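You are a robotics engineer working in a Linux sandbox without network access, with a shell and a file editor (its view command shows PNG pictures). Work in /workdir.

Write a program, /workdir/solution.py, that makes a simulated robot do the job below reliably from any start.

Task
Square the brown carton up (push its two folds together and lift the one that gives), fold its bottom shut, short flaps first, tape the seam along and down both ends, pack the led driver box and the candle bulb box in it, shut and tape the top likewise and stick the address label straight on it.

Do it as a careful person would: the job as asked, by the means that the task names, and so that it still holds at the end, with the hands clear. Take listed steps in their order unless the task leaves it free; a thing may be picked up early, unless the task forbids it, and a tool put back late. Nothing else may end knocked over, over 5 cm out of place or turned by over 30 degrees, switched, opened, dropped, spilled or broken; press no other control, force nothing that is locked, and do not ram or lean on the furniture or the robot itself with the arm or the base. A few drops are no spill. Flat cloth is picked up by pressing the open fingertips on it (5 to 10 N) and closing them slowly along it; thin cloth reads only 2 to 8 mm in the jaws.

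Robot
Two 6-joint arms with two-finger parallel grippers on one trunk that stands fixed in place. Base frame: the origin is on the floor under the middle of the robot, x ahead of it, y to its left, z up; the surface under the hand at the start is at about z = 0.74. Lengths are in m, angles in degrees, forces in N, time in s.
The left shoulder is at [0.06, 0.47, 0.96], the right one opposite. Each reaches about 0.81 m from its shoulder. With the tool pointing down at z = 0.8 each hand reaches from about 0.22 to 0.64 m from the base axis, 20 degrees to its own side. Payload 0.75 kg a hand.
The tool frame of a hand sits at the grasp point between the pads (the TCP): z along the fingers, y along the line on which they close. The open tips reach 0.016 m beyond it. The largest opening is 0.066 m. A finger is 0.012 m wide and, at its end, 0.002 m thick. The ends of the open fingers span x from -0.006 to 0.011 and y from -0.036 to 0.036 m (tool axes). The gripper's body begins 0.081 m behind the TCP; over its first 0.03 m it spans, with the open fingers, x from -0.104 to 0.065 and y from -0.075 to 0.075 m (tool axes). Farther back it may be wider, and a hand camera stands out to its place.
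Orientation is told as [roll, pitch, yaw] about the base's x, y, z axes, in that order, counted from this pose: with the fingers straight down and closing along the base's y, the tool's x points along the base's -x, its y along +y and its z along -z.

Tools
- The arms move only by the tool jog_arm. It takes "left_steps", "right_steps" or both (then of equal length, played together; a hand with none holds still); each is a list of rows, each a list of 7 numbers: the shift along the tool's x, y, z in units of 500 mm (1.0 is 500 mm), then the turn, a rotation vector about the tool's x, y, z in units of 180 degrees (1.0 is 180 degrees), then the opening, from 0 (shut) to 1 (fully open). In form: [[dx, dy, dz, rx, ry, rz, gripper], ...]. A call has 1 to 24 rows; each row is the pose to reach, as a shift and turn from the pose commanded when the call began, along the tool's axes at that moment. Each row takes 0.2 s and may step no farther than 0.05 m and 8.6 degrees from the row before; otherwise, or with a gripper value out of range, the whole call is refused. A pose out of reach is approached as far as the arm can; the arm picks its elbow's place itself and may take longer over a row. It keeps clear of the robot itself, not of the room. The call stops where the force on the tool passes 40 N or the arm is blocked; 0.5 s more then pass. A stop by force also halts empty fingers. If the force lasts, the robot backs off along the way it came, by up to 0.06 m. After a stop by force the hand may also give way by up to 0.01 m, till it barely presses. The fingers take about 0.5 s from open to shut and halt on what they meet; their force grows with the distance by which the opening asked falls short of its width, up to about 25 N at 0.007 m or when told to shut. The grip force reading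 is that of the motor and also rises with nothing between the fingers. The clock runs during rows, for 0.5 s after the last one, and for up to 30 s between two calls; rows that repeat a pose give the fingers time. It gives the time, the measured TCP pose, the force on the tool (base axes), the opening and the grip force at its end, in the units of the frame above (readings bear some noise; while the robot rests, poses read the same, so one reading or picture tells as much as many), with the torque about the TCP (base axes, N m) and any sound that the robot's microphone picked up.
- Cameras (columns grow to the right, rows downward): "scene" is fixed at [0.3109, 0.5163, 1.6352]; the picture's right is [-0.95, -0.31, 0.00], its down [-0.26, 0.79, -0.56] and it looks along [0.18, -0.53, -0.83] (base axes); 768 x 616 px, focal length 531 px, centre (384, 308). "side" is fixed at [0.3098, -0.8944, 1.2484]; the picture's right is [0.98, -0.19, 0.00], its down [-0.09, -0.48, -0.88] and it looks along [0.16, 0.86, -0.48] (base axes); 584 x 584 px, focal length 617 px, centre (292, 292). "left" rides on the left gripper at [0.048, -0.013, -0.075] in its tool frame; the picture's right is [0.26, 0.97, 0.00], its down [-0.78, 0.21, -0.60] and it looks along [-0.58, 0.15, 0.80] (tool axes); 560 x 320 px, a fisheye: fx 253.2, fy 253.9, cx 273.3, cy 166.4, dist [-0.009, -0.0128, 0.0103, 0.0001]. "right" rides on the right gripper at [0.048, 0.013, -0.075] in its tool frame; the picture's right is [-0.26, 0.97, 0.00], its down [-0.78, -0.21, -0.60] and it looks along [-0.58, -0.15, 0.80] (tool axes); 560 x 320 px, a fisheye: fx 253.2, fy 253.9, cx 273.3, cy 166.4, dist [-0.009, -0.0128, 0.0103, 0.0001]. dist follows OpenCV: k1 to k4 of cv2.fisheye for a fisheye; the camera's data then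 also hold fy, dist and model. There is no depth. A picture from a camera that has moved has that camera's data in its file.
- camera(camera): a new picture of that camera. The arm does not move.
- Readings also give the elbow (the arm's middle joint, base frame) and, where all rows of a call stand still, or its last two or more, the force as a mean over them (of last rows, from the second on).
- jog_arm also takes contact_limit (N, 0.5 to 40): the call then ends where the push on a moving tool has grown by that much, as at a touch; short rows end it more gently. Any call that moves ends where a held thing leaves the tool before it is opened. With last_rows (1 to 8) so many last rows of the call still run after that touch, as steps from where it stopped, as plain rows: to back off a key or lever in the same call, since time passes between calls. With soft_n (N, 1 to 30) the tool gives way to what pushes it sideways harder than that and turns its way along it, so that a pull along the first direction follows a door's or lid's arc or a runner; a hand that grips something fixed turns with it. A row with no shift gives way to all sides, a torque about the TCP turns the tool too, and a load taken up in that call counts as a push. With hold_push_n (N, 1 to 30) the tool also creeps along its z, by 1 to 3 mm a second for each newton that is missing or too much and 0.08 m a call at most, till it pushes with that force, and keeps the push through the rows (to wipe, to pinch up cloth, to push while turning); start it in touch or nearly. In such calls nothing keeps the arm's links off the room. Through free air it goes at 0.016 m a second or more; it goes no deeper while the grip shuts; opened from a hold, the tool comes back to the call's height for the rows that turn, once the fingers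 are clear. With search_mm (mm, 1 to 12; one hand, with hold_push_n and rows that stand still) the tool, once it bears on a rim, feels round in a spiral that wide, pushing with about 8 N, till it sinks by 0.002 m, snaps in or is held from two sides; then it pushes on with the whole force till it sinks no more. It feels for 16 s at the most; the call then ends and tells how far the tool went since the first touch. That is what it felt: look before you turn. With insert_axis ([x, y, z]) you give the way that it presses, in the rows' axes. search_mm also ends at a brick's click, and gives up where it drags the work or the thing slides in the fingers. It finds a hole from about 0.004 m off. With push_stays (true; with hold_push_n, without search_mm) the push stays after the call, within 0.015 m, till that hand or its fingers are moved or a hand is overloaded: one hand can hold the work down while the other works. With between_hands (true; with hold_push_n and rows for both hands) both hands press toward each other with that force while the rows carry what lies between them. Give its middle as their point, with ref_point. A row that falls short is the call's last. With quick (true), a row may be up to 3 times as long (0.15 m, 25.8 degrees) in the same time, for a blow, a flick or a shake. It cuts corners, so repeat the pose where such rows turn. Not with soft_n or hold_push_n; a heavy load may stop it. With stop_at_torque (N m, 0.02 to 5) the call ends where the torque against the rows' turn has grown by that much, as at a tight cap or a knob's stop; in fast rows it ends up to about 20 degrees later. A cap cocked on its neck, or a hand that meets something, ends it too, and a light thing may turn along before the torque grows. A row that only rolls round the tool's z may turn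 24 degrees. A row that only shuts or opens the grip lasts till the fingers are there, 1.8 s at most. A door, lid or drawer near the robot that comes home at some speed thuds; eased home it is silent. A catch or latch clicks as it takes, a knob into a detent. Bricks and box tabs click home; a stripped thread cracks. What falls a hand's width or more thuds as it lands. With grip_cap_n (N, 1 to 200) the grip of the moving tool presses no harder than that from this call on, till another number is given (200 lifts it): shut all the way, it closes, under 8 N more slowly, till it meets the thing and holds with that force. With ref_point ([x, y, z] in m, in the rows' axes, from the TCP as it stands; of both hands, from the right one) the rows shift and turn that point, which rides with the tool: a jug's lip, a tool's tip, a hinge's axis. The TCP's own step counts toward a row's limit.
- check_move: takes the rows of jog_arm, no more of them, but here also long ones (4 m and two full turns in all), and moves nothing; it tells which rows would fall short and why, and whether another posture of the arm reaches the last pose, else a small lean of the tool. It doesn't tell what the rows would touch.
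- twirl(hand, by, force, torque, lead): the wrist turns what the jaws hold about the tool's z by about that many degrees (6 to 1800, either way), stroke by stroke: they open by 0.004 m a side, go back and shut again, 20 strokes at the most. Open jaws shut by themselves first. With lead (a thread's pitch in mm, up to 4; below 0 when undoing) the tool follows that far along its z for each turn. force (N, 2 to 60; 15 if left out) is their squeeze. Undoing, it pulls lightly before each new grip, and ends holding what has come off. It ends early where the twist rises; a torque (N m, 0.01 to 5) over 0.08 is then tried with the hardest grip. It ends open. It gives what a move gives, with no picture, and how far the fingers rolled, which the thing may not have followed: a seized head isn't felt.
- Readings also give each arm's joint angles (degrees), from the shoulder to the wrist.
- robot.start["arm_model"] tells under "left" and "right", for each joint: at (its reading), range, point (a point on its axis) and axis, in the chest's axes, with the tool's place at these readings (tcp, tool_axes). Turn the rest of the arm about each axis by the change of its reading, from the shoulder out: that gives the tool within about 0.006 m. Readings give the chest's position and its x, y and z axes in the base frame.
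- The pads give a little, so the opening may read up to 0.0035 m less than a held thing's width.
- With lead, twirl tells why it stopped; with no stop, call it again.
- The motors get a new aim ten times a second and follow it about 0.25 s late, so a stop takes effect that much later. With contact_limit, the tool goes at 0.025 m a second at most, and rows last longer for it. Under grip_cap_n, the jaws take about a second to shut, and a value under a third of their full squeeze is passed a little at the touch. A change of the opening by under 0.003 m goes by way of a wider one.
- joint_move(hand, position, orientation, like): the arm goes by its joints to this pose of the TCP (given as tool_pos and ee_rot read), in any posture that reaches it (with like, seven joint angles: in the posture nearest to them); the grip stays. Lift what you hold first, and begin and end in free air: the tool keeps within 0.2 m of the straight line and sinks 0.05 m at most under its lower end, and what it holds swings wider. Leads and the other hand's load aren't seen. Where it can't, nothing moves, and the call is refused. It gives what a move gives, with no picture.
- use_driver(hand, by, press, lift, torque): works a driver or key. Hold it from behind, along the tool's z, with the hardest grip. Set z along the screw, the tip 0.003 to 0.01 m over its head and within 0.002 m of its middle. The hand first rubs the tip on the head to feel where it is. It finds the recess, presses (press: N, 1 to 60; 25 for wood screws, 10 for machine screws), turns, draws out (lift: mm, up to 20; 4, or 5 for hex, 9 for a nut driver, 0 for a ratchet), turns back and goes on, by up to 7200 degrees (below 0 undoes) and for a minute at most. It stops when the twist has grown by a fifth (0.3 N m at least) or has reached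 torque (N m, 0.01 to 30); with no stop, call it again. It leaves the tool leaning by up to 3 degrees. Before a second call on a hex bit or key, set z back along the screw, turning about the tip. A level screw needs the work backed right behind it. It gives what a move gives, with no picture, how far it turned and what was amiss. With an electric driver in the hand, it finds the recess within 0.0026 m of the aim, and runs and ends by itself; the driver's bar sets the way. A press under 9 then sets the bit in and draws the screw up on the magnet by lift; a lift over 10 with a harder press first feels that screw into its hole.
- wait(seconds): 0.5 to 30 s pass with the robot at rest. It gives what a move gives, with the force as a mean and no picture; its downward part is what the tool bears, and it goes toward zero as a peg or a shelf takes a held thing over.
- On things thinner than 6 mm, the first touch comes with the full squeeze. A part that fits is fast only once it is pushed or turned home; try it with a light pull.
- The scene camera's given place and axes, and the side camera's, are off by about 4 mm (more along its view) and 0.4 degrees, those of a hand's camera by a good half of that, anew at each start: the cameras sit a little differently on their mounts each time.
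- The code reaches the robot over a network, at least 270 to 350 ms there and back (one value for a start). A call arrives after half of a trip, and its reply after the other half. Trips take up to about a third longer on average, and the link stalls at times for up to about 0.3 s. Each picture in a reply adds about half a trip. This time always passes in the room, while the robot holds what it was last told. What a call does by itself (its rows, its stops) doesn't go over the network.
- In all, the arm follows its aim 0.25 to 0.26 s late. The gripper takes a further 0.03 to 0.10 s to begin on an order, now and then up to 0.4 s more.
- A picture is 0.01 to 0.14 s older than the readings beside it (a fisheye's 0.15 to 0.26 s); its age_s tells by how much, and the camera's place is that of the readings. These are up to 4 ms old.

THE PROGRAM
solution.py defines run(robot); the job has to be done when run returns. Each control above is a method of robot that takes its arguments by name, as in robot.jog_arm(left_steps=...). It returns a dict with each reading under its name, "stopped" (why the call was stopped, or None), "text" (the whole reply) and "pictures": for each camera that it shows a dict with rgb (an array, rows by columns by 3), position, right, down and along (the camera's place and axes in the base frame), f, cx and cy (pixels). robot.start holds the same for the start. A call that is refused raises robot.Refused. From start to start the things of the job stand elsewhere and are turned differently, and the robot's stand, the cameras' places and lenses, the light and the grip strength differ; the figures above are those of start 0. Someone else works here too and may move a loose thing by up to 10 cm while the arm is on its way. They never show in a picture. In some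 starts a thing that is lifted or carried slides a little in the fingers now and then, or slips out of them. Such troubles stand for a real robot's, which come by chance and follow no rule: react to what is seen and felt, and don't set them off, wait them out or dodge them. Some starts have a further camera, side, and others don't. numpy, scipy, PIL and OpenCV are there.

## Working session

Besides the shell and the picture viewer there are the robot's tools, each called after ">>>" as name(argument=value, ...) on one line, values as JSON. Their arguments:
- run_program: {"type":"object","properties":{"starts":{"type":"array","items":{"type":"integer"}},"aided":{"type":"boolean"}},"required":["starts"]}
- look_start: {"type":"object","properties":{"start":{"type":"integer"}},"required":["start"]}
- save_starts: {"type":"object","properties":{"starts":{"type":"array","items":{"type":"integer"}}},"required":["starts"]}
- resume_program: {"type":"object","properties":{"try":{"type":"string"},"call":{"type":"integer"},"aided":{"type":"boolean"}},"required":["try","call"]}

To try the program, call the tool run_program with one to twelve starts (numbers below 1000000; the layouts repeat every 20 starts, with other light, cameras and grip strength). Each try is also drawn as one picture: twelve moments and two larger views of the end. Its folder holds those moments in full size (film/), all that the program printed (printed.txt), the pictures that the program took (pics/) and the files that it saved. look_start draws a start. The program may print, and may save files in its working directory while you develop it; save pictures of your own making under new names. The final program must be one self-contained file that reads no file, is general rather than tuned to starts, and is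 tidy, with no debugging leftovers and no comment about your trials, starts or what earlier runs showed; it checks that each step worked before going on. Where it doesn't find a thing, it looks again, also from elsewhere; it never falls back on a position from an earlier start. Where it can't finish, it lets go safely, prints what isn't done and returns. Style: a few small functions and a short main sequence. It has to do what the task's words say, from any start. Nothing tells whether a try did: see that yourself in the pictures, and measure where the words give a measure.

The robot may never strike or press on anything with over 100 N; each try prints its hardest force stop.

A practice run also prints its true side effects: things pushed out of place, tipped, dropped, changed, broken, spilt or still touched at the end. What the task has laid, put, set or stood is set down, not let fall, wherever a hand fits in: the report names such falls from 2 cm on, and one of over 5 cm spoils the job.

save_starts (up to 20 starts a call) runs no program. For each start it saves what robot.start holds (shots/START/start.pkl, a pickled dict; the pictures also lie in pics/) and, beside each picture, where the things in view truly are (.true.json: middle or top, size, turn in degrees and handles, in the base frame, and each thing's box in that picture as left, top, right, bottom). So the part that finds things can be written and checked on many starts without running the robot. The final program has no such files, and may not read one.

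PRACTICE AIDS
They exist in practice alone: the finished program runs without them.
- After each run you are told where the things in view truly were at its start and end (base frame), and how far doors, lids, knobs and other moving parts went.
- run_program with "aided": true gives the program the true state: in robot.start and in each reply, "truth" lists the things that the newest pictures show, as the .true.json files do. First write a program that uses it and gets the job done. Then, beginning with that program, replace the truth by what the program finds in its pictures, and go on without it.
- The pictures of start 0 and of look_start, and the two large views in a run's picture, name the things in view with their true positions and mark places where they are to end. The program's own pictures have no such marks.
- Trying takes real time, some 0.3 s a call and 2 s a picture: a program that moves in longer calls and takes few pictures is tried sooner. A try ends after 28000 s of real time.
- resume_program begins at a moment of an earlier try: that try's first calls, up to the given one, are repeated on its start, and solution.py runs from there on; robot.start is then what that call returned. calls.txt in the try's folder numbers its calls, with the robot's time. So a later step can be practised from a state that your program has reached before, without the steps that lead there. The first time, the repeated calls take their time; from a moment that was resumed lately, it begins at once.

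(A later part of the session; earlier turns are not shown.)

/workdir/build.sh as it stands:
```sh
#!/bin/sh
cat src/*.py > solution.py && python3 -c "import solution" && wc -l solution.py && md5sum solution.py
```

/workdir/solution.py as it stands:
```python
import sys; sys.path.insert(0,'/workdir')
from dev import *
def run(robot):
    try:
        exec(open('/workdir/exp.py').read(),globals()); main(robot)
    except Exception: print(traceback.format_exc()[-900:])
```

>>> run_program(starts=[109,110,111,102,288,209,263,235,230,226,218,104], aided=true)

```text
start 109: the program ran to its end; ended at 1652 s after 610 calls; force stops 0; side effects: none; picture: runs/096_start109/film.png
truly, at the start (base frame, m): brown carton middle [0.467, 0.124, 0.742], turned 144.0 degrees; led driver box middle [0.503, -0.119, 0.76], turned 82.0 degrees; brown carton inside top [0.493, 0.16, 0.813], turned 144.0 degrees; candle bulb box middle [0.388, -0.267, 0.76], turned 111.0 degrees; address label middle [0.607, -0.171, 0.815], turned -110.0 degrees; brown carton back top flap middle [0.303, 0.136, 0.751], turned to 0.0 degrees (shut 90.0, open 0.0); brown carton back wall middle [0.353, 0.206, 0.751], turned to 178.0 degrees (shut 90.0, open 0.0); brown carton right top flap middle [0.281, 0.157, 0.744], turned to -0.0 degrees (shut 90.0, open 0.0); brown carton right wall middle [0.329, 0.224, 0.744], turned to 2.0 degrees (shut 90.0, open 0.0); brown carton front top flap middle [0.416, 0.054, 0.742], turned to 0.0 degrees (shut 90.0, open 0.0); brown carton left top flap middle [0.443, 0.04, 0.748], turned to 0.0 degrees (shut 90.0, open 0.0); brown carton back bottom flap middle [0.404, 0.276, 0.751], turned to 0.0 degrees (shut 90.0, open 0.0);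 brown carton left wall middle [0.491, 0.106, 0.748], turned to 2.0 degrees (shut 90.0, open 0.0); brown carton right bottom flap middle [0.377, 0.291, 0.744], turned to -0.0 degrees (shut 90.0, open 0.0); brown carton front bottom flap middle [0.517, 0.194, 0.742], turned to 0.0 degrees (shut 90.0, open 0.0); brown carton left bottom flap middle [0.539, 0.173, 0.748], turned to 0.0 degrees (shut 90.0, open 0.0)
truly, at the end (base frame, m): brown carton middle [0.379, 0.055, 0.792], turned -159.0 degrees; led driver box middle [0.393, 0.091, 0.767], turned -159.0 degrees; brown carton inside top [0.353, 0.122, 0.748], turned -159.0 degrees; candle bulb box middle [0.364, 0.158, 0.767], turned -159.0 degrees; address label middle [0.349, 0.116, 0.845], turned -68.0 degrees; brown carton back top flap middle [0.334, 0.154, 0.843], turned to 90.3 degrees (shut 90.0, open 0.0); brown carton back wall middle [0.321, 0.187, 0.792], turned to 92.8 degrees (shut 90.0, open 0.0); brown carton left top flap middle [0.412, 0.143, 0.839], turned to 89.9 degrees (shut 90.0, open 0.0); red banana plug middle [0.519, -0.561, 0.746], turned 0.0 degrees; brown carton right top flap middle [0.287, 0.099, 0.836], turned to 94.7 degrees (shut 90.0, open 0.0); brown carton left wall middle [0.445, 0.158, 0.792], turned to 87.2 degrees (shut 90.0, open 0.0); red banana plug middle [0.561, -0.561, 0.746], turned 0.0 degrees; brown carton front top flap middle [0.366, 0.089, 0.843], turned to 90.3 degrees (shut 90.0, open 0.0); brown carton back bottom flap middle [0.334, 0.154, 0.742], turned to 90.0 degrees (shut 90.0, open 0.0)
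truly, parts that move: brown carton back top flap turns from 90 (shut) to 0 (open) degrees: 0 at the start, -68.5 to 90.5 on the way, 90.3 at the end; brown carton back wall turns from 90 (shut) to 0 (open) degrees: 178 at the start, 45 to 178 on the way, 92.8 at the end; brown carton right top flap turns from 90 (shut) to 0 (open) degrees: -0 at the start, -0 to 172 on the way, 94.7 at the end; brown carton right wall turns from 90 (shut) to 0 (open) degrees: 2 at the start, 2 to 135 on the way, 87.2 at the end; brown carton front top flap turns from 90 (shut) to 0 (open) degrees: 0 at the start, -67.3 to 90.4 on the way, 90.3 at the end; brown carton left top flap turns from 90 (shut) to 0 (open) degrees: 0 at the start, 0 to 100.6 on the way, 89.9 at the end; brown carton back bottom flap turns from 90 (shut) to 0 (open) degrees: 0 at the start, 0 to 91 on the way, 90 at the end; brown carton left wall turns from 90 (shut) to 0 (open) degrees: 2 at the start, 2 to 135 on the way, 87.2 at the end

start 110: the program ran to its end; ended at 1663 s after 614 calls; force stops 0; side effects: none; picture: runs/096_start110/film.png
truly, at the start (base frame, m): brown carton middle [0.378, 0.083, 0.742], turned 9.0 degrees; led driver box middle [0.314, -0.302, 0.76], turned 55.0 degrees; brown carton inside top [0.385, 0.039, 0.813], turned 9.0 degrees; candle bulb box middle [0.453, -0.313, 0.76], turned 69.0 degrees; address label middle [0.622, -0.304, 0.815], turned -84.0 degrees; brown carton left wall middle [0.348, 0.078, 0.748], turned to 2.0 degrees (shut 90.0, open 0.0); label feeder middle [0.648, -0.301, 0.777], turned -84.0 degrees; brown carton left bottom flap middle [0.362, -0.003, 0.748], turned to 0.0 degrees (shut 90.0, open 0.0); brown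 carton left top flap middle [0.335, 0.16, 0.748], turned to 0.0 degrees (shut 90.0, open 0.0); brown carton front bottom flap middle [0.392, -0.002, 0.742], turned to 0.0 degrees (shut 90.0, open 0.0); brown carton front top flap middle [0.364, 0.168, 0.742], turned to 0.0 degrees (shut 90.0, open 0.0); blue tape gun middle [0.66, -0.474, 0.769], turned -3.0 degrees; brown carton back wall middle [0.516, 0.106, 0.751], turned to 178.0 degrees (shut 90.0, open 0.0); red banana plug middle [0.519, -0.611, 0.746], turned 0.0 degrees; brown carton back bottom flap middle [0.53, 0.021, 0.751], turned to 0.0 degrees (shut 90.0, open 0.0); brown carton back top flap middle [0.502, 0.191, 0.751], turned to 0.0 degrees (shut 90.0, open 0.0)
truly, at the end (base frame, m): brown carton middle [0.381, 0.057, 0.792], turned -160.0 degrees; led driver box middle [0.395, 0.098, 0.767], turned -157.0 degrees; brown carton inside top [0.356, 0.125, 0.748], turned -160.0 degrees; candle bulb box middle [0.365, 0.161, 0.767], turned -160.0 degrees; address label middle [0.351, 0.122, 0.845], turned -70.0 degrees; brown carton back top flap middle [0.338, 0.156, 0.843], turned to 90.3 degrees (shut 90.0, open 0.0); brown carton back wall middle [0.325, 0.19, 0.792], turned to 92.8 degrees (shut 90.0, open 0.0); brown carton left top flap middle [0.416, 0.145, 0.839], turned to 89.9 degrees (shut 90.0, open 0.0); brown carton right top flap middle [0.29, 0.102, 0.836], turned to 94.6 degrees (shut 90.0, open 0.0); red banana plug middle [0.519, -0.611, 0.746], turned 0.0 degrees; brown carton left wall middle [0.449, 0.159, 0.792], turned to 87.2 degrees (shut 90.0, open 0.0); brown carton front top flap middle [0.368, 0.091, 0.843], turned to 90.2 degrees (shut 90.0, open 0.0); brown carton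 back bottom flap middle [0.338, 0.156, 0.742], turned to 90.0 degrees (shut 90.0, open 0.0); red banana plug middle [0.561, -0.611, 0.746], turned 0.0 degrees; brown carton left bottom flap middle [0.416, 0.145, 0.745], turned to 89.8 degrees (shut 90.0, open 0.0)
truly, parts that move: brown carton left wall turns from 90 (shut) to 0 (open) degrees: 2 at the start, 2 to 135 on the way, 87.2 at the end; brown carton left bottom flap turns from 90 (shut) to 0 (open) degrees: 0 at the start, 0 to 172 on the way, 89.8 at the end; brown carton left top flap turns from 90 (shut) to 0 (open) degrees: 0 at the start, 0 to 99.2 on the way, 89.9 at the end; brown carton front bottom flap turns from 90 (shut) to 0 (open) degrees: 0 at the start, -7.4 to 91 on the way, 90 at the end; brown carton front top flap turns from 90 (shut) to 0 (open) degrees: 0 at the start, -70.6 to 90.4 on the way, 90.2 at the end; brown carton back wall turns from 90 (shut) to 0 (open) degrees: 178 at the start, 45 to 178 on the way, 92.8 at the end; brown carton back bottom flap turns from 90 (shut) to 0 (open) degrees: 0 at the start, 0 to 91 on the way, 90 at the end; brown carton back top flap turns from 90 (shut) to 0 (open) degrees: 0 at the start, -70.7 to 90.5 on the way, 90.3 at the end

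start 111: the program ran to its end; ended at 1544 s after 581 calls; force stops 0; side effects: none; picture: runs/096_start111/film.png
truly, at the start (base frame, m): brown carton middle [0.398, 0.082, 0.742], turned -70.0 degrees; led driver box middle [0.337, -0.233, 0.76], turned -67.0 degrees; brown carton inside top [0.357, 0.066, 0.813], turned -70.0 degrees; candle bulb box middle [0.471, -0.287, 0.76], turned 94.0 degrees; address label middle [0.602, -0.194, 0.815], turned -62.0 degrees; brown carton right bottom flap middle [0.38, -0.106, 0.744], turned to -0.0 degrees (shut 90.0, open 0.0); brown carton back bottom flap middle [0.366, -0.079, 0.751], turned to 0.0 degrees (shut 90.0, open 0.0); brown carton left bottom flap middle [0.311, 0.081, 0.748], turned to 0.0 degrees (shut 90.0, open 0.0); brown carton front bottom flap middle [0.317, 0.052, 0.742], turned to 0.0 degrees (shut 90.0, open 0.0); brown carton right wall middle [0.458, -0.078, 0.744], turned to 2.0 degrees (shut 90.0, open 0.0); brown carton back wall middle [0.447, -0.049, 0.751], turned to 178.0 degrees (shut 90.0, open 0.0); brown carton left wall middle [0.388, 0.11, 0.748], turned to 2.0 degrees (shut 90.0, open 0.0); label feeder middle [0.625, -0.182, 0.777], turned -62.0 degrees; brown carton right top flap middle [0.535, -0.049, 0.744], turned to -0.0 degrees (shut 90.0, open 0.0); brown carton left top flap middle [0.465, 0.139, 0.748], turned to 0.0 degrees (shut 90.0, open 0.0); brown carton back top flap middle [0.528, -0.019, 0.751], turned to 0.0 degrees (shut 90.0, open 0.0)
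truly, at the end (base frame, m): brown carton middle [0.378, 0.056, 0.792], turned -159.0 degrees; led driver box middle [0.387, 0.091, 0.767], turned 19.0 degrees; brown carton inside top [0.352, 0.123, 0.748], turned -159.0 degrees; candle bulb box middle [0.361, 0.159, 0.767], turned -159.0 degrees; address label middle [0.346, 0.118, 0.845], turned -68.0 degrees; brown carton back top flap middle [0.333, 0.154, 0.843], turned to 90.2 degrees (shut 90.0, open 0.0); brown carton back wall middle [0.32, 0.187, 0.792], turned to 92.8 degrees (shut 90.0, open 0.0); brown carton left top flap middle [0.412, 0.144, 0.839], turned to 89.9 degrees (shut 90.0, open 0.0); red banana plug middle [0.519, -0.56, 0.746], turned 0.0 degrees; brown carton right top flap middle [0.287, 0.099, 0.836], turned to 94.7 degrees (shut 90.0, open 0.0); red banana plug middle [0.561, -0.56, 0.746], turned 0.0 degrees; brown carton left wall middle [0.444, 0.159, 0.792], turned to 87.2 degrees (shut 90.0, open 0.0); brown carton front top flap middle [0.365, 0.089, 0.843], turned to 90.3 degrees (shut 90.0, open 0.0); brown carton back bottom flap middle [0.333, 0.154, 0.742], turned to 90.0 degrees (shut 90.0, open 0.0)
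truly, parts that move: brown carton right bottom flap turns from 90 (shut) to 0 (open) degrees: -0 at the start, -0 to 172 on the way, 89.7 at the end; brown carton back bottom flap turns from 90 (shut) to 0 (open) degrees: 0 at the start, 0 to 91 on the way, 90 at the end; brown carton left bottom flap turns from 90 (shut) to 0 (open) degrees: 0 at the start, 0 to 172 on the way, 89.8 at the end; brown carton front bottom flap turns from 90 (shut) to 0 (open) degrees: 0 at the start, -4.2 to 91 on the way, 90 at the end; brown carton right wall turns from 90 (shut) to 0 (open) degrees: 2 at the start, 2 to 135 on the way, 87.2 at the end; brown carton back wall turns from 90 (shut) to 0 (open) degrees: 178 at the start, 45 to 178 on the way, 92.8 at the end; brown carton left wall turns from 90 (shut) to 0 (open) degrees: 2 at the start, 2 to 135 on the way, 87.2 at the end; brown carton right top flap turns from 90 (shut) to 0 (open) degrees: -0 at the start, -0 to 172 on the way, 94.7 at the end

start 102: the program ran to its end; ended at 1456 s after 548 calls; force stops 0; side effects: none; picture: runs/096_start102/film.png
truly, at the start (base frame, m): brown carton middle [0.513, 0.084, 0.742], turned -155.0 degrees; led driver box middle [0.365, -0.377, 0.76], turned 51.0 degrees; brown carton inside top [0.494, 0.124, 0.813], turned -155.0 degrees; candle bulb box middle [0.402, -0.179, 0.76], turned -106.0 degrees; address label middle [0.527, -0.281, 0.815], turned -105.0 degrees; label feeder middle [0.552, -0.288, 0.777], turned -105.0 degrees; brown carton right bottom flap middle [0.324, 0.087, 0.744], turned to -0.0 degrees (shut 90.0, open 0.0); brown carton back bottom flap middle [0.349, 0.103, 0.751], turned to 0.0 degrees (shut 90.0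, open 0.0); brown carton right wall middle [0.358, 0.012, 0.744], turned to 2.0 degrees (shut 90.0, open 0.0); brown carton back wall middle [0.386, 0.025, 0.751], turned to 178.0 degrees (shut 90.0, open 0.0); brown carton right top flap middle [0.393, -0.062, 0.744], turned to -0.0 degrees (shut 90.0, open 0.0); brown carton back top flap middle [0.422, -0.053, 0.751], turned to 0.0 degrees (shut 90.0, open 0.0); brown carton front bottom flap middle [0.476, 0.162, 0.742], turned to 0.0 degrees (shut 90.0, open 0.0); brown carton left bottom flap middle [0.505, 0.171, 0.748], turned to 0.0 degrees (shut 90.0, open 0.0); brown carton left wall middle [0.54, 0.097, 0.748], turned to 2.0 degrees (shut 90.0, open 0.0); brown carton front top flap middle [0.549, 0.006, 0.742], turned to 0.0 degrees (shut 90.0, open 0.0)
truly, at the end (base frame, m): brown carton middle [0.38, 0.057, 0.792], turned -159.0 degrees; led driver box middle [0.395, 0.096, 0.767], turned -157.0 degrees; brown carton inside top [0.354, 0.124, 0.748], turned -159.0 degrees; candle bulb box middle [0.367, 0.161, 0.767], turned 22.0 degrees; address label middle [0.352, 0.117, 0.845], turned -69.0 degrees; brown carton back top flap middle [0.335, 0.155, 0.843], turned to 90.2 degrees (shut 90.0, open 0.0); brown carton back wall middle [0.323, 0.188, 0.792], turned to 92.8 degrees (shut 90.0, open 0.0); brown carton left top flap middle [0.414, 0.145, 0.839], turned to 89.9 degrees (shut 90.0, open 0.0); label feeder middle [0.552, -0.288, 0.777], turned -105.0 degrees; brown carton right top flap middle [0.289, 0.1, 0.837], turned to 93.1 degrees (shut 90.0, open 0.0); brown carton left wall middle [0.446, 0.159, 0.792], turned to 87.2 degrees (shut 90.0, open 0.0); brown carton front top flap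 middle [0.367, 0.09, 0.843], turned to 90.2 degrees (shut 90.0, open 0.0); red banana plug middle [0.519, -0.661, 0.746], turned 0.0 degrees; brown carton back bottom flap middle [0.335, 0.155, 0.742], turned to 90.0 degrees (shut 90.0, open 0.0)
truly, parts that move: brown carton right bottom flap turns from 90 (shut) to 0 (open) degrees: -0 at the start, -0 to 172 on the way, 89.7 at the end; brown carton back bottom flap turns from 90 (shut) to 0 (open) degrees: 0 at the start, 0 to 90.8 on the way, 90 at the end; brown carton right wall turns from 90 (shut) to 0 (open) degrees: 2 at the start, 2 to 135 on the way, 87.2 at the end; brown carton back wall turns from 90 (shut) to 0 (open) degrees: 178 at the start, 45 to 178 on the way, 92.8 at the end; brown carton right top flap turns from 90 (shut) to 0 (open) degrees: -0 at the start, -0 to 172 on the way, 93.1 at the end; brown carton back top flap turns from 90 (shut) to 0 (open) degrees: 0 at the start, -71.9 to 90.4 on the way, 90.2 at the end; brown carton front bottom flap turns from 90 (shut) to 0 (open) degrees: 0 at the start, -0.1 to 91 on the way, 90 at the end; brown carton left bottom flap turns from 90 (shut) to 0 (open) degrees: 0 at the start, 0 to 172 on the way, 89.8 at the end

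start 288: the program ran to its end; ended at 1465 s after 554 calls; force stops 0; side effects: none; picture: runs/096_start288/film.png
truly, at the start (base frame, m): brown carton middle [0.472, 0.078, 0.742], turned -101.0 degrees; led driver box middle [0.332, -0.424, 0.76], turned 95.0 degrees; brown carton inside top [0.428, 0.086, 0.813], turned -101.0 degrees; candle bulb box middle [0.425, -0.349, 0.76], turned 80.0 degrees; address label middle [0.576, -0.324, 0.815], turned -79.0 degrees; brown carton back bottom flap middle [0.36, -0.043, 0.751], turned to 0.0 degrees (shut 90.0, open 0.0); brown carton right bottom flap middle [0.358, -0.073, 0.744], turned to -0.0 degrees (shut 90.0, open 0.0); brown carton front bottom flap middle [0.387, 0.094, 0.742], turned to 0.0 degrees (shut 90.0, open 0.0); brown carton left bottom flap middle [0.396, 0.123, 0.748], turned to 0.0 degrees (shut 90.0, open 0.0); brown carton back wall middle [0.445, -0.059, 0.751], turned to 178.0 degrees (shut 90.0, open 0.0); brown carton right wall middle [0.439, -0.089, 0.744], turned to 2.0 degrees (shut 90.0, open 0.0); label feeder middle [0.601, -0.319, 0.777], turned -79.0 degrees; brown carton left wall middle [0.477, 0.107, 0.748], turned to 2.0 degrees (shut 90.0, open 0.0); brown carton back top flap middle [0.53, -0.076, 0.751], turned to 0.0 degrees (shut 90.0, open 0.0); brown carton front top flap middle [0.556, 0.061, 0.742], turned to 0.0 degrees (shut 90.0, open 0.0); brown carton left top flap middle [0.558, 0.092, 0.748], turned to 0.0 degrees (shut 90.0, open 0.0)
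truly, at the end (base frame, m): brown carton middle [0.375, 0.055, 0.792], turned -160.0 degrees; led driver box middle [0.386, 0.095, 0.767], turned -160.0 degrees; brown carton inside top [0.35, 0.122, 0.748], turned -160.0 degrees; candle bulb box middle [0.362, 0.164, 0.767], turned -159.0 degrees; address label middle [0.344, 0.117, 0.845], turned -70.0 degrees; brown carton back top flap middle [0.331, 0.154, 0.843], turned to 90.2 degrees (shut 90.0, open 0.0); brown carton back wall middle [0.319, 0.187, 0.792], turned to 92.8 degrees (shut 90.0, open 0.0); brown carton left top flap middle [0.409, 0.142, 0.839], turned to 89.9 degrees (shut 90.0, open 0.0); brown carton right top flap middle [0.284, 0.099, 0.837], turned to 92.8 degrees (shut 90.0, open 0.0); brown carton left wall middle [0.442, 0.156, 0.792], turned to 87.2 degrees (shut 90.0, open 0.0); brown carton front top flap middle [0.362, 0.088, 0.843], turned to 90.3 degrees (shut 90.0, open 0.0); brown carton back bottom flap middle [0.331, 0.154, 0.742], turned to 90.0 degrees (shut 90.0, open 0.0); red banana plug middle [0.519, -0.661, 0.746], turned 0.0 degrees; label feeder middle [0.601, -0.319, 0.777], turned -79.0 degrees
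truly, parts that move: brown carton back bottom flap turns from 90 (shut) to 0 (open) degrees: 0 at the start, 0 to 90.7 on the way, 90 at the end; brown carton right bottom flap turns from 90 (shut) to 0 (open) degrees: -0 at the start, -0 to 172 on the way, 89.7 at the end; brown carton front bottom flap turns from 90 (shut) to 0 (open) degrees: 0 at the start, -8.5 to 90.9 on the way, 90 at the end; brown carton left bottom flap turns from 90 (shut) to 0 (open) degrees: 0 at the start, 0 to 172 on the way, 89.8 at the end; brown carton back wall turns from 90 (shut) to 0 (open) degrees: 178 at the start, 45 to 178 on the way, 92.8 at the end; brown carton right wall turns from 90 (shut) to 0 (open) degrees: 2 at the start, 2 to 135.1 on the way, 87.2 at the end; brown carton left wall turns from 90 (shut) to 0 (open) degrees: 2 at the start, 2 to 135 on the way, 87.2 at the end; brown carton back top flap turns from 90 (shut) to 0 (open) degrees: 0 at the start, -71.6 to 90.4 on the way, 90.2 at the end

start 209: the program ran to its end; ended at 1586 s after 616 calls; force stops 0; side effects: none; picture: runs/096_start209/film.png
truly, at the start (base frame, m): brown carton middle [0.467, 0.124, 0.742], turned 144.0 degrees; led driver box middle [0.503, -0.119, 0.76], turned 82.0 degrees; brown carton inside top [0.493, 0.16, 0.813], turned 144.0 degrees; candle bulb box middle [0.388, -0.267, 0.76], turned 111.0 degrees; address label middle [0.607, -0.171, 0.815], turned -110.0 degrees; brown carton back top flap middle [0.303, 0.136, 0.751], turned to 0.0 degrees (shut 90.0, open 0.0); brown carton back wall middle [0.353, 0.206, 0.751], turned to 178.0 degrees (shut 90.0, open 0.0); brown carton right top flap middle [0.281, 0.157, 0.744], turned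 to -0.0 degrees (shut 90.0, open 0.0); brown carton right wall middle [0.329, 0.224, 0.744], turned to 2.0 degrees (shut 90.0, open 0.0); brown carton front top flap middle [0.416, 0.054, 0.742], turned to 0.0 degrees (shut 90.0, open 0.0); brown carton left top flap middle [0.443, 0.04, 0.748], turned to 0.0 degrees (shut 90.0, open 0.0); brown carton back bottom flap middle [0.404, 0.276, 0.751], turned to 0.0 degrees (shut 90.0, open 0.0); brown carton left wall middle [0.491, 0.106, 0.748], turned to 2.0 degrees (shut 90.0, open 0.0); brown carton right bottom flap middle [0.377, 0.291, 0.744], turned to -0.0 degrees (shut 90.0, open 0.0); brown carton front bottom flap middle [0.517, 0.194, 0.742], turned to 0.0 degrees (shut 90.0, open 0.0); brown carton left bottom flap middle [0.539, 0.173, 0.748], turned to 0.0 degrees (shut 90.0, open 0.0)
truly, at the end (base frame, m): brown carton middle [0.378, 0.057, 0.792], turned -159.0 degrees; led driver box middle [0.389, 0.099, 0.767], turned -157.0 degrees; brown carton inside top [0.353, 0.124, 0.748], turned -159.0 degrees; candle bulb box middle [0.365, 0.165, 0.767], turned -159.0 degrees; address label middle [0.348, 0.117, 0.845], turned -69.0 degrees; brown carton back top flap middle [0.334, 0.155, 0.843], turned to 90.2 degrees (shut 90.0, open 0.0); brown carton back wall middle [0.321, 0.189, 0.792], turned to 92.8 degrees (shut 90.0, open 0.0); brown carton left top flap middle [0.412, 0.145, 0.839], turned to 89.8 degrees (shut 90.0, open 0.0); red banana plug middle [0.519, -0.561, 0.746], turned 0.0 degrees; brown carton right top flap middle [0.287, 0.101, 0.837], turned to 92.7 degrees (shut 90.0, open 0.0); brown carton left wall middle [0.445, 0.159, 0.792], turned to 87.2 degrees (shut 90.0,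 open 0.0); red banana plug middle [0.561, -0.561, 0.746], turned 0.0 degrees; brown carton front top flap middle [0.365, 0.09, 0.843], turned to 90.1 degrees (shut 90.0, open 0.0); brown carton back bottom flap middle [0.334, 0.155, 0.742], turned to 90.0 degrees (shut 90.0, open 0.0)
truly, parts that move: brown carton back top flap turns from 90 (shut) to 0 (open) degrees: 0 at the start, -70.2 to 90.4 on the way, 90.2 at the end; brown carton back wall turns from 90 (shut) to 0 (open) degrees: 178 at the start, 45 to 178 on the way, 92.8 at the end; brown carton right top flap turns from 90 (shut) to 0 (open) degrees: -0 at the start, -0 to 172 on the way, 92.7 at the end; brown carton right wall turns from 90 (shut) to 0 (open) degrees: 2 at the start, 2 to 135 on the way, 87.2 at the end; brown carton front top flap turns from 90 (shut) to 0 (open) degrees: 0 at the start, -66.2 to 90.4 on the way, 90.1 at the end; brown carton left top flap turns from 90 (shut) to 0 (open) degrees: 0 at the start, 0 to 99.8 on the way, 89.8 at the end; brown carton back bottom flap turns from 90 (shut) to 0 (open) degrees: 0 at the start, 0 to 90.9 on the way, 90 at the end; brown carton left wall turns from 90 (shut) to 0 (open) degrees: 2 at the start, 2 to 135 on the way, 87.2 at the end

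start 263: the program ran to its end; ended at 1465 s after 551 calls; force stops 0; side effects: none; picture: runs/096_start263/film.png
truly, at the start (base frame, m): brown carton middle [0.481, -0.042, 0.742], turned 173.0 degrees; led driver box middle [0.353, -0.243, 0.76], turned 100.0 degrees; brown carton inside top [0.486, 0.002, 0.813], turned 173.0 degrees; candle bulb box middle [0.475, -0.274, 0.76], turned -54.0 degrees; address label middle [0.6, -0.233, 0.815], turned -93.0 degrees; brown carton back bottom flap middle [0.352, 0.06, 0.751], turned to 0.0 degrees (shut 90.0, open 0.0); brown carton back wall middle [0.342, -0.026, 0.751], turned to 178.0 degrees (shut 90.0, open 0.0); brown carton right bottom flap middle [0.321, 0.059, 0.744], turned to -0.0 degrees (shut 90.0, open 0.0); brown carton right wall middle [0.311, -0.022, 0.744], turned to 2.0 degrees (shut 90.0, open 0.0); brown carton back top flap middle [0.332, -0.112, 0.751], turned to 0.0 degrees (shut 90.0, open 0.0); brown carton front bottom flap middle [0.49, 0.044, 0.742], turned to 0.0 degrees (shut 90.0, open 0.0); brown carton left bottom flap middle [0.52, 0.036, 0.748], turned to 0.0 degrees (shut 90.0, open 0.0); brown carton left wall middle [0.51, -0.045, 0.748], turned to 2.0 degrees (shut 90.0, open 0.0); brown carton front top flap middle [0.471, -0.128, 0.742], turned to 0.0 degrees (shut 90.0, open 0.0); brown carton left top flap middle [0.501, -0.127, 0.748], turned to 0.0 degrees (shut 90.0, open 0.0); label feeder middle [0.626, -0.234, 0.777], turned -93.0 degrees
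truly, at the end (base frame, m): brown carton middle [0.378, 0.059, 0.792], turned -159.0 degrees; led driver box middle [0.391, 0.099, 0.767], turned -156.0 degrees; brown carton inside top [0.353, 0.126, 0.748], turned -159.0 degrees; candle bulb box middle [0.363, 0.164, 0.767], turned 21.0 degrees; address label middle [0.348, 0.118, 0.845], turned -70.0 degrees; brown carton back top flap middle [0.334, 0.157, 0.843], turned to 90.2 degrees (shut 90.0, open 0.0); brown carton back wall middle [0.322, 0.191, 0.792], turned to 92.8 degrees (shut 90.0, open 0.0); brown carton left top flap middle [0.413, 0.147, 0.839], turned to 89.9 degrees (shut 90.0, open 0.0); red banana plug middle [0.519, -0.561, 0.746], turned 0.0 degrees; brown carton right top flap middle [0.287, 0.103, 0.835], turned to 96.8 degrees (shut 90.0, open 0.0); red banana plug middle [0.561, -0.561, 0.746], turned 0.0 degrees; brown carton left wall middle [0.445, 0.161, 0.792], turned to 87.2 degrees (shut 90.0, open 0.0); brown carton front top flap middle [0.366, 0.092, 0.843], turned to 90.2 degrees (shut 90.0, open 0.0); brown carton back bottom flap middle [0.334, 0.157, 0.742], turned to 90.0 degrees (shut 90.0, open 0.0); blue tape gun middle [0.611, -0.461, 0.769], turned -8.0 degrees
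truly, parts that move: brown carton back bottom flap turns from 90 (shut) to 0 (open) degrees: 0 at the start, 0 to 90.9 on the way, 90 at the end; brown carton back wall turns from 90 (shut) to 0 (open) degrees: 178 at the start, 45 to 178 on the way, 92.8 at the end; brown carton right bottom flap turns from 90 (shut) to 0 (open) degrees: -0 at the start, -0 to 172 on the way, 89.7 at the end; brown carton right wall turns from 90 (shut) to 0 (open) degrees: 2 at the start, 2 to 135 on the way, 87.2 at the end; brown carton back top flap turns from 90 (shut) to 0 (open) degrees: 0 at the start, -71.8 to 90.5 on the way, 90.2 at the end; brown carton front bottom flap turns from 90 (shut) to 0 (open) degrees: 0 at the start, -0.3 to 90.9 on the way, 90 at the end; brown carton left bottom flap turns from 90 (shut) to 0 (open) degrees: 0 at the start, 0 to 172 on the way, 89.8 at the end; brown carton left wall turns from 90 (shut) to 0 (open) degrees: 2 at the start, 2 to 135 on the way, 87.2 at the end

start 235: the program ran to its end; ended at 1448 s after 551 calls; force stops 0; side effects: none; picture: runs/096_start235/film.png
truly, at the start (base frame, m): brown carton middle [0.422, 0.268, 0.742], turned -73.0 degrees; led driver box middle [0.325, -0.247, 0.76], turned -173.0 degrees; brown carton inside top [0.379, 0.255, 0.813], turned -73.0 degrees; candle bulb box middle [0.383, -0.1, 0.76], turned 92.0 degrees; address label middle [0.532, -0.101, 0.815], turned -124.0 degrees; brown carton left wall middle [0.413, 0.297, 0.748], turned to 2.0 degrees (shut 90.0, open 0.0); brown carton left bottom flap middle [0.334, 0.273, 0.748], turned to 0.0 degrees (shut 90.0, open 0.0); brown carton front bottom flap middle [0.339, 0.243, 0.742],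 turned to 0.0 degrees (shut 90.0, open 0.0); brown carton left top flap middle [0.491, 0.321, 0.748], turned to 0.0 degrees (shut 90.0, open 0.0); brown carton front top flap middle [0.504, 0.294, 0.742], turned to 0.0 degrees (shut 90.0, open 0.0); brown carton back wall middle [0.463, 0.135, 0.751], turned to 178.0 degrees (shut 90.0, open 0.0); brown carton back bottom flap middle [0.38, 0.109, 0.751], turned to 0.0 degrees (shut 90.0, open 0.0); brown carton back top flap middle [0.545, 0.16, 0.751], turned to 0.0 degrees (shut 90.0, open 0.0); label feeder middle [0.554, -0.115, 0.777], turned -124.0 degrees; carton leaflet middle [0.758, 0.161, 0.873], turned -92.0 degrees
truly, at the end (base frame, m): brown carton middle [0.382, 0.057, 0.792], turned -158.0 degrees; led driver box middle [0.395, 0.101, 0.767], turned -155.0 degrees; brown carton inside top [0.355, 0.124, 0.748], turned -158.0 degrees; candle bulb box middle [0.364, 0.164, 0.767], turned -156.0 degrees; address label middle [0.353, 0.117, 0.845], turned -68.0 degrees; brown carton back top flap middle [0.335, 0.155, 0.843], turned to 90.2 degrees (shut 90.0, open 0.0); red banana plug middle [0.519, -0.461, 0.746], turned 0.0 degrees; brown carton back wall middle [0.322, 0.188, 0.792], turned to 92.8 degrees (shut 90.0, open 0.0); brown carton left top flap middle [0.414, 0.146, 0.839], turned to 89.9 degrees (shut 90.0, open 0.0); red banana plug middle [0.561, -0.461, 0.746], turned 0.0 degrees; red patch lead middle [0.54, -0.573, 0.742]; brown carton right top flap middle [0.29, 0.099, 0.836], turned to 95.5 degrees (shut 90.0, open 0.0); brown carton left wall middle [0.446, 0.161, 0.792], turned to 87.2 degrees (shut 90.0, open 0.0); brown carton front top flap middle [0.369, 0.09, 0.843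], turned to 90.2 degrees (shut 90.0, open 0.0); brown carton back bottom flap middle [0.335, 0.155, 0.742], turned to 90.0 degrees (shut 90.0, open 0.0)
truly, parts that move: brown carton left wall turns from 90 (shut) to 0 (open) degrees: 2 at the start, 2 to 135 on the way, 87.2 at the end; brown carton left bottom flap turns from 90 (shut) to 0 (open) degrees: 0 at the start, 0 to 172 on the way, 89.8 at the end; brown carton front bottom flap turns from 90 (shut) to 0 (open) degrees: 0 at the start, -5.9 to 90.9 on the way, 90 at the end; brown carton left top flap turns from 90 (shut) to 0 (open) degrees: 0 at the start, 0 to 99.2 on the way, 89.9 at the end; brown carton front top flap turns from 90 (shut) to 0 (open) degrees: 0 at the start, -69.5 to 90.4 on the way, 90.2 at the end; brown carton back wall turns from 90 (shut) to 0 (open) degrees: 178 at the start, 45 to 178 on the way, 92.8 at the end; brown carton back bottom flap turns from 90 (shut) to 0 (open) degrees: 0 at the start, 0 to 90.9 on the way, 90 at the end; brown carton back top flap turns from 90 (shut) to 0 (open) degrees: 0 at the start, -67 to 90.5 on the way, 90.2 at the end

start 230: the program ran to its end; ended at 1507 s after 575 calls; force stops 0; side effects: none; picture: runs/096_start230/film.png
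truly, at the start (base frame, m): brown carton middle [0.378, 0.083, 0.742], turned 9.0 degrees; led driver box middle [0.314, -0.302, 0.76], turned 55.0 degrees; brown carton inside top [0.385, 0.039, 0.813], turned 9.0 degrees; candle bulb box middle [0.453, -0.313, 0.76], turned 69.0 degrees; address label middle [0.622, -0.304, 0.815], turned -84.0 degrees; brown carton left bottom flap middle [0.362, -0.003, 0.748], turned to 0.0 degrees (shut 90.0, open 0.0); brown carton left wall middle [0.348, 0.078, 0.748], turned to 2.0 degrees (shut 90.0, open 0.0); brown carton front bottom flap middle [0.392, -0.002, 0.742], turned to 0.0 degrees (shut 90.0, open 0.0); brown carton left top flap middle [0.335, 0.16, 0.748], turned to 0.0 degrees (shut 90.0, open 0.0); brown carton front top flap middle [0.364, 0.168, 0.742], turned to 0.0 degrees (shut 90.0, open 0.0); brown carton back bottom flap middle [0.53, 0.021, 0.751], turned to 0.0 degrees (shut 90.0, open 0.0); brown carton back wall middle [0.516, 0.106, 0.751], turned to 178.0 degrees (shut 90.0, open 0.0); label feeder middle [0.648, -0.301, 0.777], turned -84.0 degrees; brown carton back top flap middle [0.502, 0.191, 0.751], turned to 0.0 degrees (shut 90.0, open 0.0); brown carton right bottom flap middle [0.559, 0.03, 0.744], turned to -0.0 degrees (shut 90.0, open 0.0); blue tape gun middle [0.66, -0.474, 0.769], turned -3.0 degrees
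truly, at the end (base frame, m): brown carton middle [0.383, 0.057, 0.792], turned -160.0 degrees; led driver box middle [0.397, 0.097, 0.767], turned -157.0 degrees; brown carton inside top [0.358, 0.124, 0.748], turned -160.0 degrees; candle bulb box middle [0.368, 0.162, 0.767], turned -160.0 degrees; address label middle [0.353, 0.121, 0.845], turned -70.0 degrees; brown carton back top flap middle [0.34, 0.156, 0.843], turned to 90.2 degrees (shut 90.0, open 0.0); brown carton back wall middle [0.327, 0.189, 0.792], turned to 92.8 degrees (shut 90.0, open 0.0); brown carton left top flap middle [0.418, 0.144, 0.839], turned to 90.0 degrees (shut 90.0, open 0.0); red banana plug middle [0.519, -0.611, 0.746], turned 0.0 degrees; brown carton right top flap middle [0.292, 0.102, 0.836], turned to 94.5 degrees (shut 90.0, open 0.0); brown carton left wall middle [0.451, 0.158, 0.792], turned to 87.2 degrees (shut 90.0, open 0.0); brown carton front top flap middle [0.37, 0.09, 0.843], turned to 90.3 degrees (shut 90.0, open 0.0); brown carton back bottom flap middle [0.34, 0.156, 0.742], turned to 90.0 degrees (shut 90.0, open 0.0); red banana plug middle [0.561, -0.611, 0.746], turned 0.0 degrees
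truly, parts that move: brown carton left bottom flap turns from 90 (shut) to 0 (open) degrees: 0 at the start, 0 to 172 on the way, 89.8 at the end; brown carton left wall turns from 90 (shut) to 0 (open) degrees: 2 at the start, 2 to 135 on the way, 87.2 at the end; brown carton front bottom flap turns from 90 (shut) to 0 (open) degrees: 0 at the start, -7.3 to 91.1 on the way, 90 at the end; brown carton left top flap turns from 90 (shut) to 0 (open) degrees: 0 at the start, 0 to 98.4 on the way, 90 at the end; brown carton front top flap turns from 90 (shut) to 0 (open) degrees: 0 at the start, -72.4 to 90.4 on the way, 90.3 at the end; brown carton back bottom flap turns from 90 (shut) to 0 (open) degrees: 0 at the start, 0 to 91 on the way, 90 at the end; brown carton back wall turns from 90 (shut) to 0 (open) degrees: 178 at the start, 45 to 178 on the way, 92.8 at the end; brown carton back top flap turns from 90 (shut) to 0 (open) degrees: 0 at the start, -68.5 to 90.5 on the way, 90.2 at the end

start 226: the program ran to its end; ended at 1540 s after 590 calls; force stops 0; side effects: none; picture: runs/096_start226/film.png
truly, at the start (base frame, m): brown carton middle [0.417, 0.242, 0.742], turned 19.0 degrees; led driver box middle [0.565, -0.047, 0.76], turned -178.0 degrees; brown carton inside top [0.431, 0.2, 0.813], turned 19.0 degrees; candle bulb box middle [0.393, -0.165, 0.76], turned -57.0 degrees; address label middle [0.565, -0.196, 0.815], turned -97.0 degrees; brown carton left wall middle [0.388, 0.232, 0.748], turned to 2.0 degrees (shut 90.0, open 0.0); brown carton left bottom flap middle [0.415, 0.154, 0.748], turned to 0.0 degrees (shut 90.0, open 0.0); brown carton left top flap middle [0.362, 0.311, 0.748], turned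 to 0.0 degrees (shut 90.0, open 0.0); brown carton front bottom flap middle [0.444, 0.16, 0.742], turned to 0.0 degrees (shut 90.0, open 0.0); brown carton front top flap middle [0.389, 0.324, 0.742], turned to 0.0 degrees (shut 90.0, open 0.0); yellow banana plug middle [0.519, -0.761, 0.746], turned 0.0 degrees; brown carton back wall middle [0.549, 0.287, 0.751], turned to 178.0 degrees (shut 90.0, open 0.0); red patch lead middle [0.54, -0.623, 0.742]; brown carton back bottom flap middle [0.577, 0.205, 0.751], turned to 0.0 degrees (shut 90.0, open 0.0); brown carton back top flap middle [0.522, 0.368, 0.751], turned to 0.0 degrees (shut 90.0, open 0.0); yellow banana plug middle [0.561, -0.761, 0.746], turned 0.0 degrees
truly, at the end (base frame, m): brown carton middle [0.38, 0.055, 0.792], turned -160.0 degrees; led driver box middle [0.394, 0.096, 0.767], turned -160.0 degrees; brown carton inside top [0.355, 0.122, 0.748], turned -160.0 degrees; candle bulb box middle [0.367, 0.164, 0.767], turned 21.0 degrees; address label middle [0.35, 0.117, 0.845], turned -69.0 degrees; brown carton back top flap middle [0.336, 0.154, 0.843], turned to 90.2 degrees (shut 90.0, open 0.0); brown carton back wall middle [0.324, 0.187, 0.792], turned to 92.7 degrees (shut 90.0, open 0.0); red banana plug middle [0.519, -0.511, 0.746], turned 0.0 degrees; brown carton left top flap middle [0.414, 0.142, 0.839], turned to 90.0 degrees (shut 90.0, open 0.0); red banana plug middle [0.561, -0.511, 0.746], turned 0.0 degrees; brown carton right top flap middle [0.289, 0.099, 0.836], turned to 94.3 degrees (shut 90.0, open 0.0); brown carton left wall middle [0.447, 0.156, 0.792], turned to 87.3 degrees (shut 90.0, open 0.0); red patch lead middle [0.54, -0.623, 0.742]; brown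 carton front top flap middle [0.367, 0.088, 0.843], turned to 90.3 degrees (shut 90.0, open 0.0); brown carton back bottom flap middle [0.336, 0.154, 0.742], turned to 90.0 degrees (shut 90.0, open 0.0)
truly, parts that move: brown carton left wall turns from 90 (shut) to 0 (open) degrees: 2 at the start, 2 to 135.1 on the way, 87.3 at the end; brown carton left bottom flap turns from 90 (shut) to 0 (open) degrees: 0 at the start, 0 to 172 on the way, 89.8 at the end; brown carton left top flap turns from 90 (shut) to 0 (open) degrees: 0 at the start, 0 to 98.3 on the way, 90 at the end; brown carton front bottom flap turns from 90 (shut) to 0 (open) degrees: 0 at the start, -6.6 to 91 on the way, 90 at the end; brown carton front top flap turns from 90 (shut) to 0 (open) degrees: 0 at the start, -69.8 to 90.4 on the way, 90.3 at the end; brown carton back wall turns from 90 (shut) to 0 (open) degrees: 178 at the start, 45 to 178 on the way, 92.7 at the end; brown carton back bottom flap turns from 90 (shut) to 0 (open) degrees: 0 at the start, 0 to 90.7 on the way, 90 at the end; brown carton back top flap turns from 90 (shut) to 0 (open) degrees: 0 at the start, -69 to 90.5 on the way, 90.2 at the end

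start 218: the program ran to its end; ended at 1458 s after 560 calls; force stops 0; side effects: none; picture: runs/096_start218/film.png
truly, at the start (base frame, m): brown carton middle [0.45, 0.244, 0.742], turned -7.0 degrees; led driver box middle [0.357, -0.017, 0.76], turned 88.0 degrees; brown carton inside top [0.444, 0.2, 0.813], turned -7.0 degrees; candle bulb box middle [0.353, -0.181, 0.76], turned 110.0 degrees; address label middle [0.556, -0.091, 0.815], turned -66.0 degrees; brown carton left bottom flap middle [0.41, 0.166, 0.748], turned to 0.0 degrees (shut 90.0, open 0.0); brown carton left wall middle [0.42, 0.248, 0.748], turned to 2.0 degrees (shut 90.0, open 0.0); brown carton front bottom flap middle [0.439, 0.159, 0.742], turned to 0.0 degrees (shut 90.0, open 0.0); label feeder middle [0.58, -0.08, 0.777], turned -66.0 degrees; brown carton left top flap middle [0.43, 0.33, 0.748], turned to 0.0 degrees (shut 90.0, open 0.0); brown carton front top flap middle [0.46, 0.33, 0.742], turned to 0.0 degrees (shut 90.0, open 0.0); brown carton back bottom flap middle [0.578, 0.142, 0.751], turned to 0.0 degrees (shut 90.0, open 0.0); brown carton back wall middle [0.589, 0.227, 0.751], turned to 178.0 degrees (shut 90.0, open 0.0); brown carton back top flap middle [0.599, 0.313, 0.751], turned to 0.0 degrees (shut 90.0, open 0.0)
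truly, at the end (base frame, m): brown carton middle [0.378, 0.055, 0.792], turned -159.0 degrees; led driver box middle [0.392, 0.099, 0.767], turned -158.0 degrees; brown carton inside top [0.353, 0.122, 0.748], turned -159.0 degrees; candle bulb box middle [0.366, 0.165, 0.767], turned -159.0 degrees; address label middle [0.349, 0.115, 0.845], turned -70.0 degrees; brown carton back top flap middle [0.334, 0.154, 0.843], turned to 90.2 degrees (shut 90.0, open 0.0); brown carton back wall middle [0.322, 0.187, 0.792], turned to 92.8 degrees (shut 90.0, open 0.0); red banana plug middle [0.519, -0.46, 0.746], turned 0.0 degrees; brown carton left top flap middle [0.413, 0.143, 0.839], turned to 89.9 degrees (shut 90.0, open 0.0); red banana plug middle [0.561, -0.46, 0.746], turned 0.0 degrees; red patch lead middle [0.54, -0.573, 0.742]; brown carton right top flap middle [0.287, 0.099, 0.836], turned to 95.6 degrees (shut 90.0, open 0.0); brown carton left wall middle [0.445, 0.157, 0.792], turned to 87.2 degrees (shut 90.0, open 0.0); brown carton front top flap middle [0.366, 0.088, 0.843], turned to 90.3 degrees (shut 90.0, open 0.0); brown carton back bottom flap middle [0.334, 0.154, 0.742], turned to 90.0 degrees (shut 90.0, open 0.0)
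truly, parts that move: brown carton left bottom flap turns from 90 (shut) to 0 (open) degrees: 0 at the start, 0 to 172 on the way, 89.8 at the end; brown carton left wall turns from 90 (shut) to 0 (open) degrees: 2 at the start, 2 to 135 on the way, 87.2 at the end; brown carton front bottom flap turns from 90 (shut) to 0 (open) degrees: 0 at the start, -7.5 to 90.9 on the way, 90 at the end; brown carton left top flap turns from 90 (shut) to 0 (open) degrees: 0 at the start, 0 to 100.4 on the way, 89.9 at the end; brown carton front top flap turns from 90 (shut) to 0 (open) degrees: 0 at the start, -69.4 to 90.4 on the way, 90.3 at the end; brown carton back bottom flap turns from 90 (shut) to 0 (open) degrees: 0 at the start, 0 to 90.7 on the way, 90 at the end; brown carton back wall turns from 90 (shut) to 0 (open) degrees: 178 at the start, 45 to 178 on the way, 92.8 at the end; brown carton back top flap turns from 90 (shut) to 0 (open) degrees: 0 at the start, -71.3 to 90.5 on the way, 90.2 at the end

start 104: the program ran to its end; ended at 1507 s after 577 calls; force stops 0; side effects: none; picture: runs/096_start104/film.png
truly, at the start (base frame, m): brown carton middle [0.454, 0.242, 0.742], turned -23.0 degrees; led driver box middle [0.339, -0.249, 0.76], turned 137.0 degrees; brown carton inside top [0.437, 0.201, 0.813], turned -23.0 degrees; candle bulb box middle [0.468, -0.105, 0.76], turned -86.0 degrees; address label middle [0.588, -0.107, 0.815], turned -117.0 degrees; brown carton left wall middle [0.427, 0.254, 0.748], turned to 2.0 degrees (shut 90.0, open 0.0); brown carton left top flap middle [0.459, 0.329, 0.748], turned to 0.0 degrees (shut 90.0, open 0.0); brown carton left bottom flap middle [0.394, 0.178, 0.748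], turned to 0.0 degrees (shut 90.0, open 0.0); brown carton front top flap middle [0.488, 0.321, 0.742], turned to 0.0 degrees (shut 90.0, open 0.0); brown carton front bottom flap middle [0.42, 0.162, 0.742], turned to 0.0 degrees (shut 90.0, open 0.0); brown carton back wall middle [0.583, 0.187, 0.751], turned to 178.0 degrees (shut 90.0, open 0.0); brown carton back top flap middle [0.617, 0.266, 0.751], turned to 0.0 degrees (shut 90.0, open 0.0); brown carton back bottom flap middle [0.549, 0.107, 0.751], turned to 0.0 degrees (shut 90.0, open 0.0); brown carton right bottom flap middle [0.578, 0.099, 0.744], turned to -0.0 degrees (shut 90.0, open 0.0); label feeder middle [0.611, -0.119, 0.777], turned -117.0 degrees
truly, at the end (base frame, m): brown carton middle [0.38, 0.057, 0.792], turned -159.0 degrees; led driver box middle [0.392, 0.096, 0.767], turned -159.0 degrees; brown carton inside top [0.355, 0.124, 0.748], turned -159.0 degrees; candle bulb box middle [0.367, 0.162, 0.767], turned 21.0 degrees; address label middle [0.351, 0.115, 0.845], turned -70.0 degrees; brown carton back top flap middle [0.336, 0.155, 0.843], turned to 90.3 degrees (shut 90.0, open 0.0); brown carton back wall middle [0.323, 0.189, 0.792], turned to 92.8 degrees (shut 90.0, open 0.0); red banana plug middle [0.519, -0.461, 0.746], turned 0.0 degrees; brown carton left top flap middle [0.414, 0.145, 0.839], turned to 89.9 degrees (shut 90.0, open 0.0); red banana plug middle [0.561, -0.461, 0.746], turned 0.0 degrees; red patch lead middle [0.54, -0.573, 0.742]; brown carton right top flap middle [0.289, 0.101, 0.837], turned to 93.0 degrees (shut 90.0, open 0.0); brown carton left wall middle [0.447, 0.159, 0.792], turned to 87.2 degrees (shut 90.0, open 0.0); brown carton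 front top flap middle [0.367, 0.09, 0.843], turned to 90.2 degrees (shut 90.0, open 0.0); brown carton back bottom flap middle [0.336, 0.155, 0.742], turned to 90.0 degrees (shut 90.0, open 0.0); blue banana plug middle [0.609, -0.571, 0.746], turned 0.0 degrees
truly, parts that move: brown carton left wall turns from 90 (shut) to 0 (open) degrees: 2 at the start, 2 to 135 on the way, 87.2 at the end; brown carton left top flap turns from 90 (shut) to 0 (open) degrees: 0 at the start, 0 to 100.3 on the way, 89.9 at the end; brown carton left bottom flap turns from 90 (shut) to 0 (open) degrees: 0 at the start, 0 to 172 on the way, 89.8 at the end; brown carton front top flap turns from 90 (shut) to 0 (open) degrees: 0 at the start, -71 to 90.4 on the way, 90.2 at the end; brown carton front bottom flap turns from 90 (shut) to 0 (open) degrees: 0 at the start, -8.8 to 90.9 on the way, 90 at the end; brown carton back wall turns from 90 (shut) to 0 (open) degrees: 178 at the start, 45 to 178 on the way, 92.8 at the end; brown carton back top flap turns from 90 (shut) to 0 (open) degrees: 0 at the start, -71.4 to 90.4 on the way, 90.3 at the end; brown carton back bottom flap turns from 90 (shut) to 0 (open) degrees: 0 at the start, 0 to 90.7 on the way, 90 at the end
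```

```bash
cd /workdir && ./build.sh; for d in runs/096_start*; do echo "== $d $(tail -1 $d/log.txt | cut -c1-40)"; grep -v -E '^\[|^  >> .*heard|^    (tints|share|gap|label)|anchor|^DONE' $d/log.txt | cut -c1-170; grep -E 'see .* fit 0\.[0-6]' $d/log.txt | cut -c1-130; done
```

```text
1683 solution.py
7e938e6a7c14859988685240fef5aaf8  solution.py
== runs/096_start102 DONE t=1456
[400] see addres fit 0.68 true [527, -281, -105] err [-1, 0, 0]
[509] see addres fit 0.68 true [527, -281, -105] err [-2, 0, 0]
== runs/096_start104 DONE t=1507
make room at the led driver box: the led driver box has moved
[33] see carton fit 0.62 true [519, 215, -23] err [-25, 3, 5]
== runs/096_start109 DONE t=1651
fold the top flaps: the near short flap is not pinched
    flaps (50, 0) not (95, 48)
fold the top flaps: the flaps do not stand as they should
    flaps (50, 0) not (0, -35)
    flaps (50, 0) not (0, 0)
[5] see carton fit 0.55 true [410, 165, 144] err [-3, -16, 1]
[34] see carton fit 0.68 true [410, 165, 144] err [-27, 3, 1]
[42] see addres fit 0.69 true [607, -171, -110] err [-2, 2, 0]
[422] see carton fit 0.67 true [368, -14, -29, -3, 57, 58, -1, -12] err [0, 0, 0] ang [4, 95, 95, 65, 69]
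[464] see addres fit 0.67 true [607, -171, -110] err [-1, 3, 0]
[571] see addres fit 0.66 true [607, -171, -110] err [-1, 3, 0]
== runs/096_start110 DONE t=1662
  STOPPED 250 jog_arm stopped in row 10 (right hand): the held thing left the tool; the commanded pose is now the measured one
tape the bottom: stopped in row 10 (right hand): the held thing left the tool; the commanded pose is now the measured one
tape the bottom: the tape gun is not back in its place
[42] see addres fit 0.65 true [622, -304, -84] err [-2, -2, 1]
== runs/096_start111 DONE t=1544
fold the top flaps: the near short flap is not pinched
    flaps (50, 0) not (95, 48)
fold the top flaps: the flaps do not stand as they should
    flaps (50, 0) not (0, -35)
    flaps (50, 0) not (0, 0)
[5] see carton fit 0.65 true [423, 15, -70] err [-11, -11, 0]
[32] see carton fit 0.65 true [423, 15, -70] err [-17, 23, 2]
[396] see carton fit 0.66 true [370, -10, -28, -3, 54, 59, -4, -10] err [-1, 2, -2] ang [4, 95, 95, 67, 69]
== runs/096_start209 DONE t=1586
  STOPPED 381 jog_arm stopped in row 6 (right hand): the force on the tool changed by as much as was asked; the commanded pose now lies on the row's lin
pack the candle bulb box: stopped in row 6 (right hand): the force on the tool changed by as much as was asked; the commanded pose now lies on the row's line, as far alon
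pack the candle bulb box: the candle bulb box is not in the carton
[5] see carton fit 0.62 true [410, 165, 144] err [-5, -23, -1]
[42] see addres fit 0.58 true [607, -171, -110] err [1, -2, 0]
[577] see addres fit 0.67 true [607, -171, -110] err [1, 2, 0]
== runs/096_start218 DONE t=1458
== runs/096_start226 DONE t=1540
[89] see carton fit 0.44 true [443, 274, 18] err [-2, 2, 0]
== runs/096_start230 DONE t=1507
[5] see carton fit 0.64 true [447, 94, 9] err [9, -8, 4]
[42] see addres fit 0.66 true [622, -304, -84] err [-3, 1, 1]
== runs/096_start235 DONE t=1448
[511] see addres fit 0.69 true [532, -101, -124] err [2, -1, -1]
== runs/096_start263 DONE t=1465
[39] see addres fit 0.68 true [600, -233, -93] err [2, 3, 1]
== runs/096_start288 DONE t=1465
[34] see carton fit 0.67 true [458, 9, -101] err [-16, 2, 4]
[42] see led dr fit 0.31 true [332, -424, 95] err [349, -75, 40]
[42] see candle fit 0.01 true [425, -349, 80] err [50, 208, -90]
[44] see led dr fit 0.32 true [332, -424, 95] err [323, -66, -72]
[46] see led dr fit 0.36 true [332, -424, 95] err [347, -71, 41]
[48] see led dr fit 0.40 true [332, -424, 95] err [354, -68, 39]
[55] see candle fit 0.57 true [425, -349, 80] err [-61, 329, -1]
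[320] see led dr fit 0.50 true [332, -424, 95] err [5, 5, 0]
```

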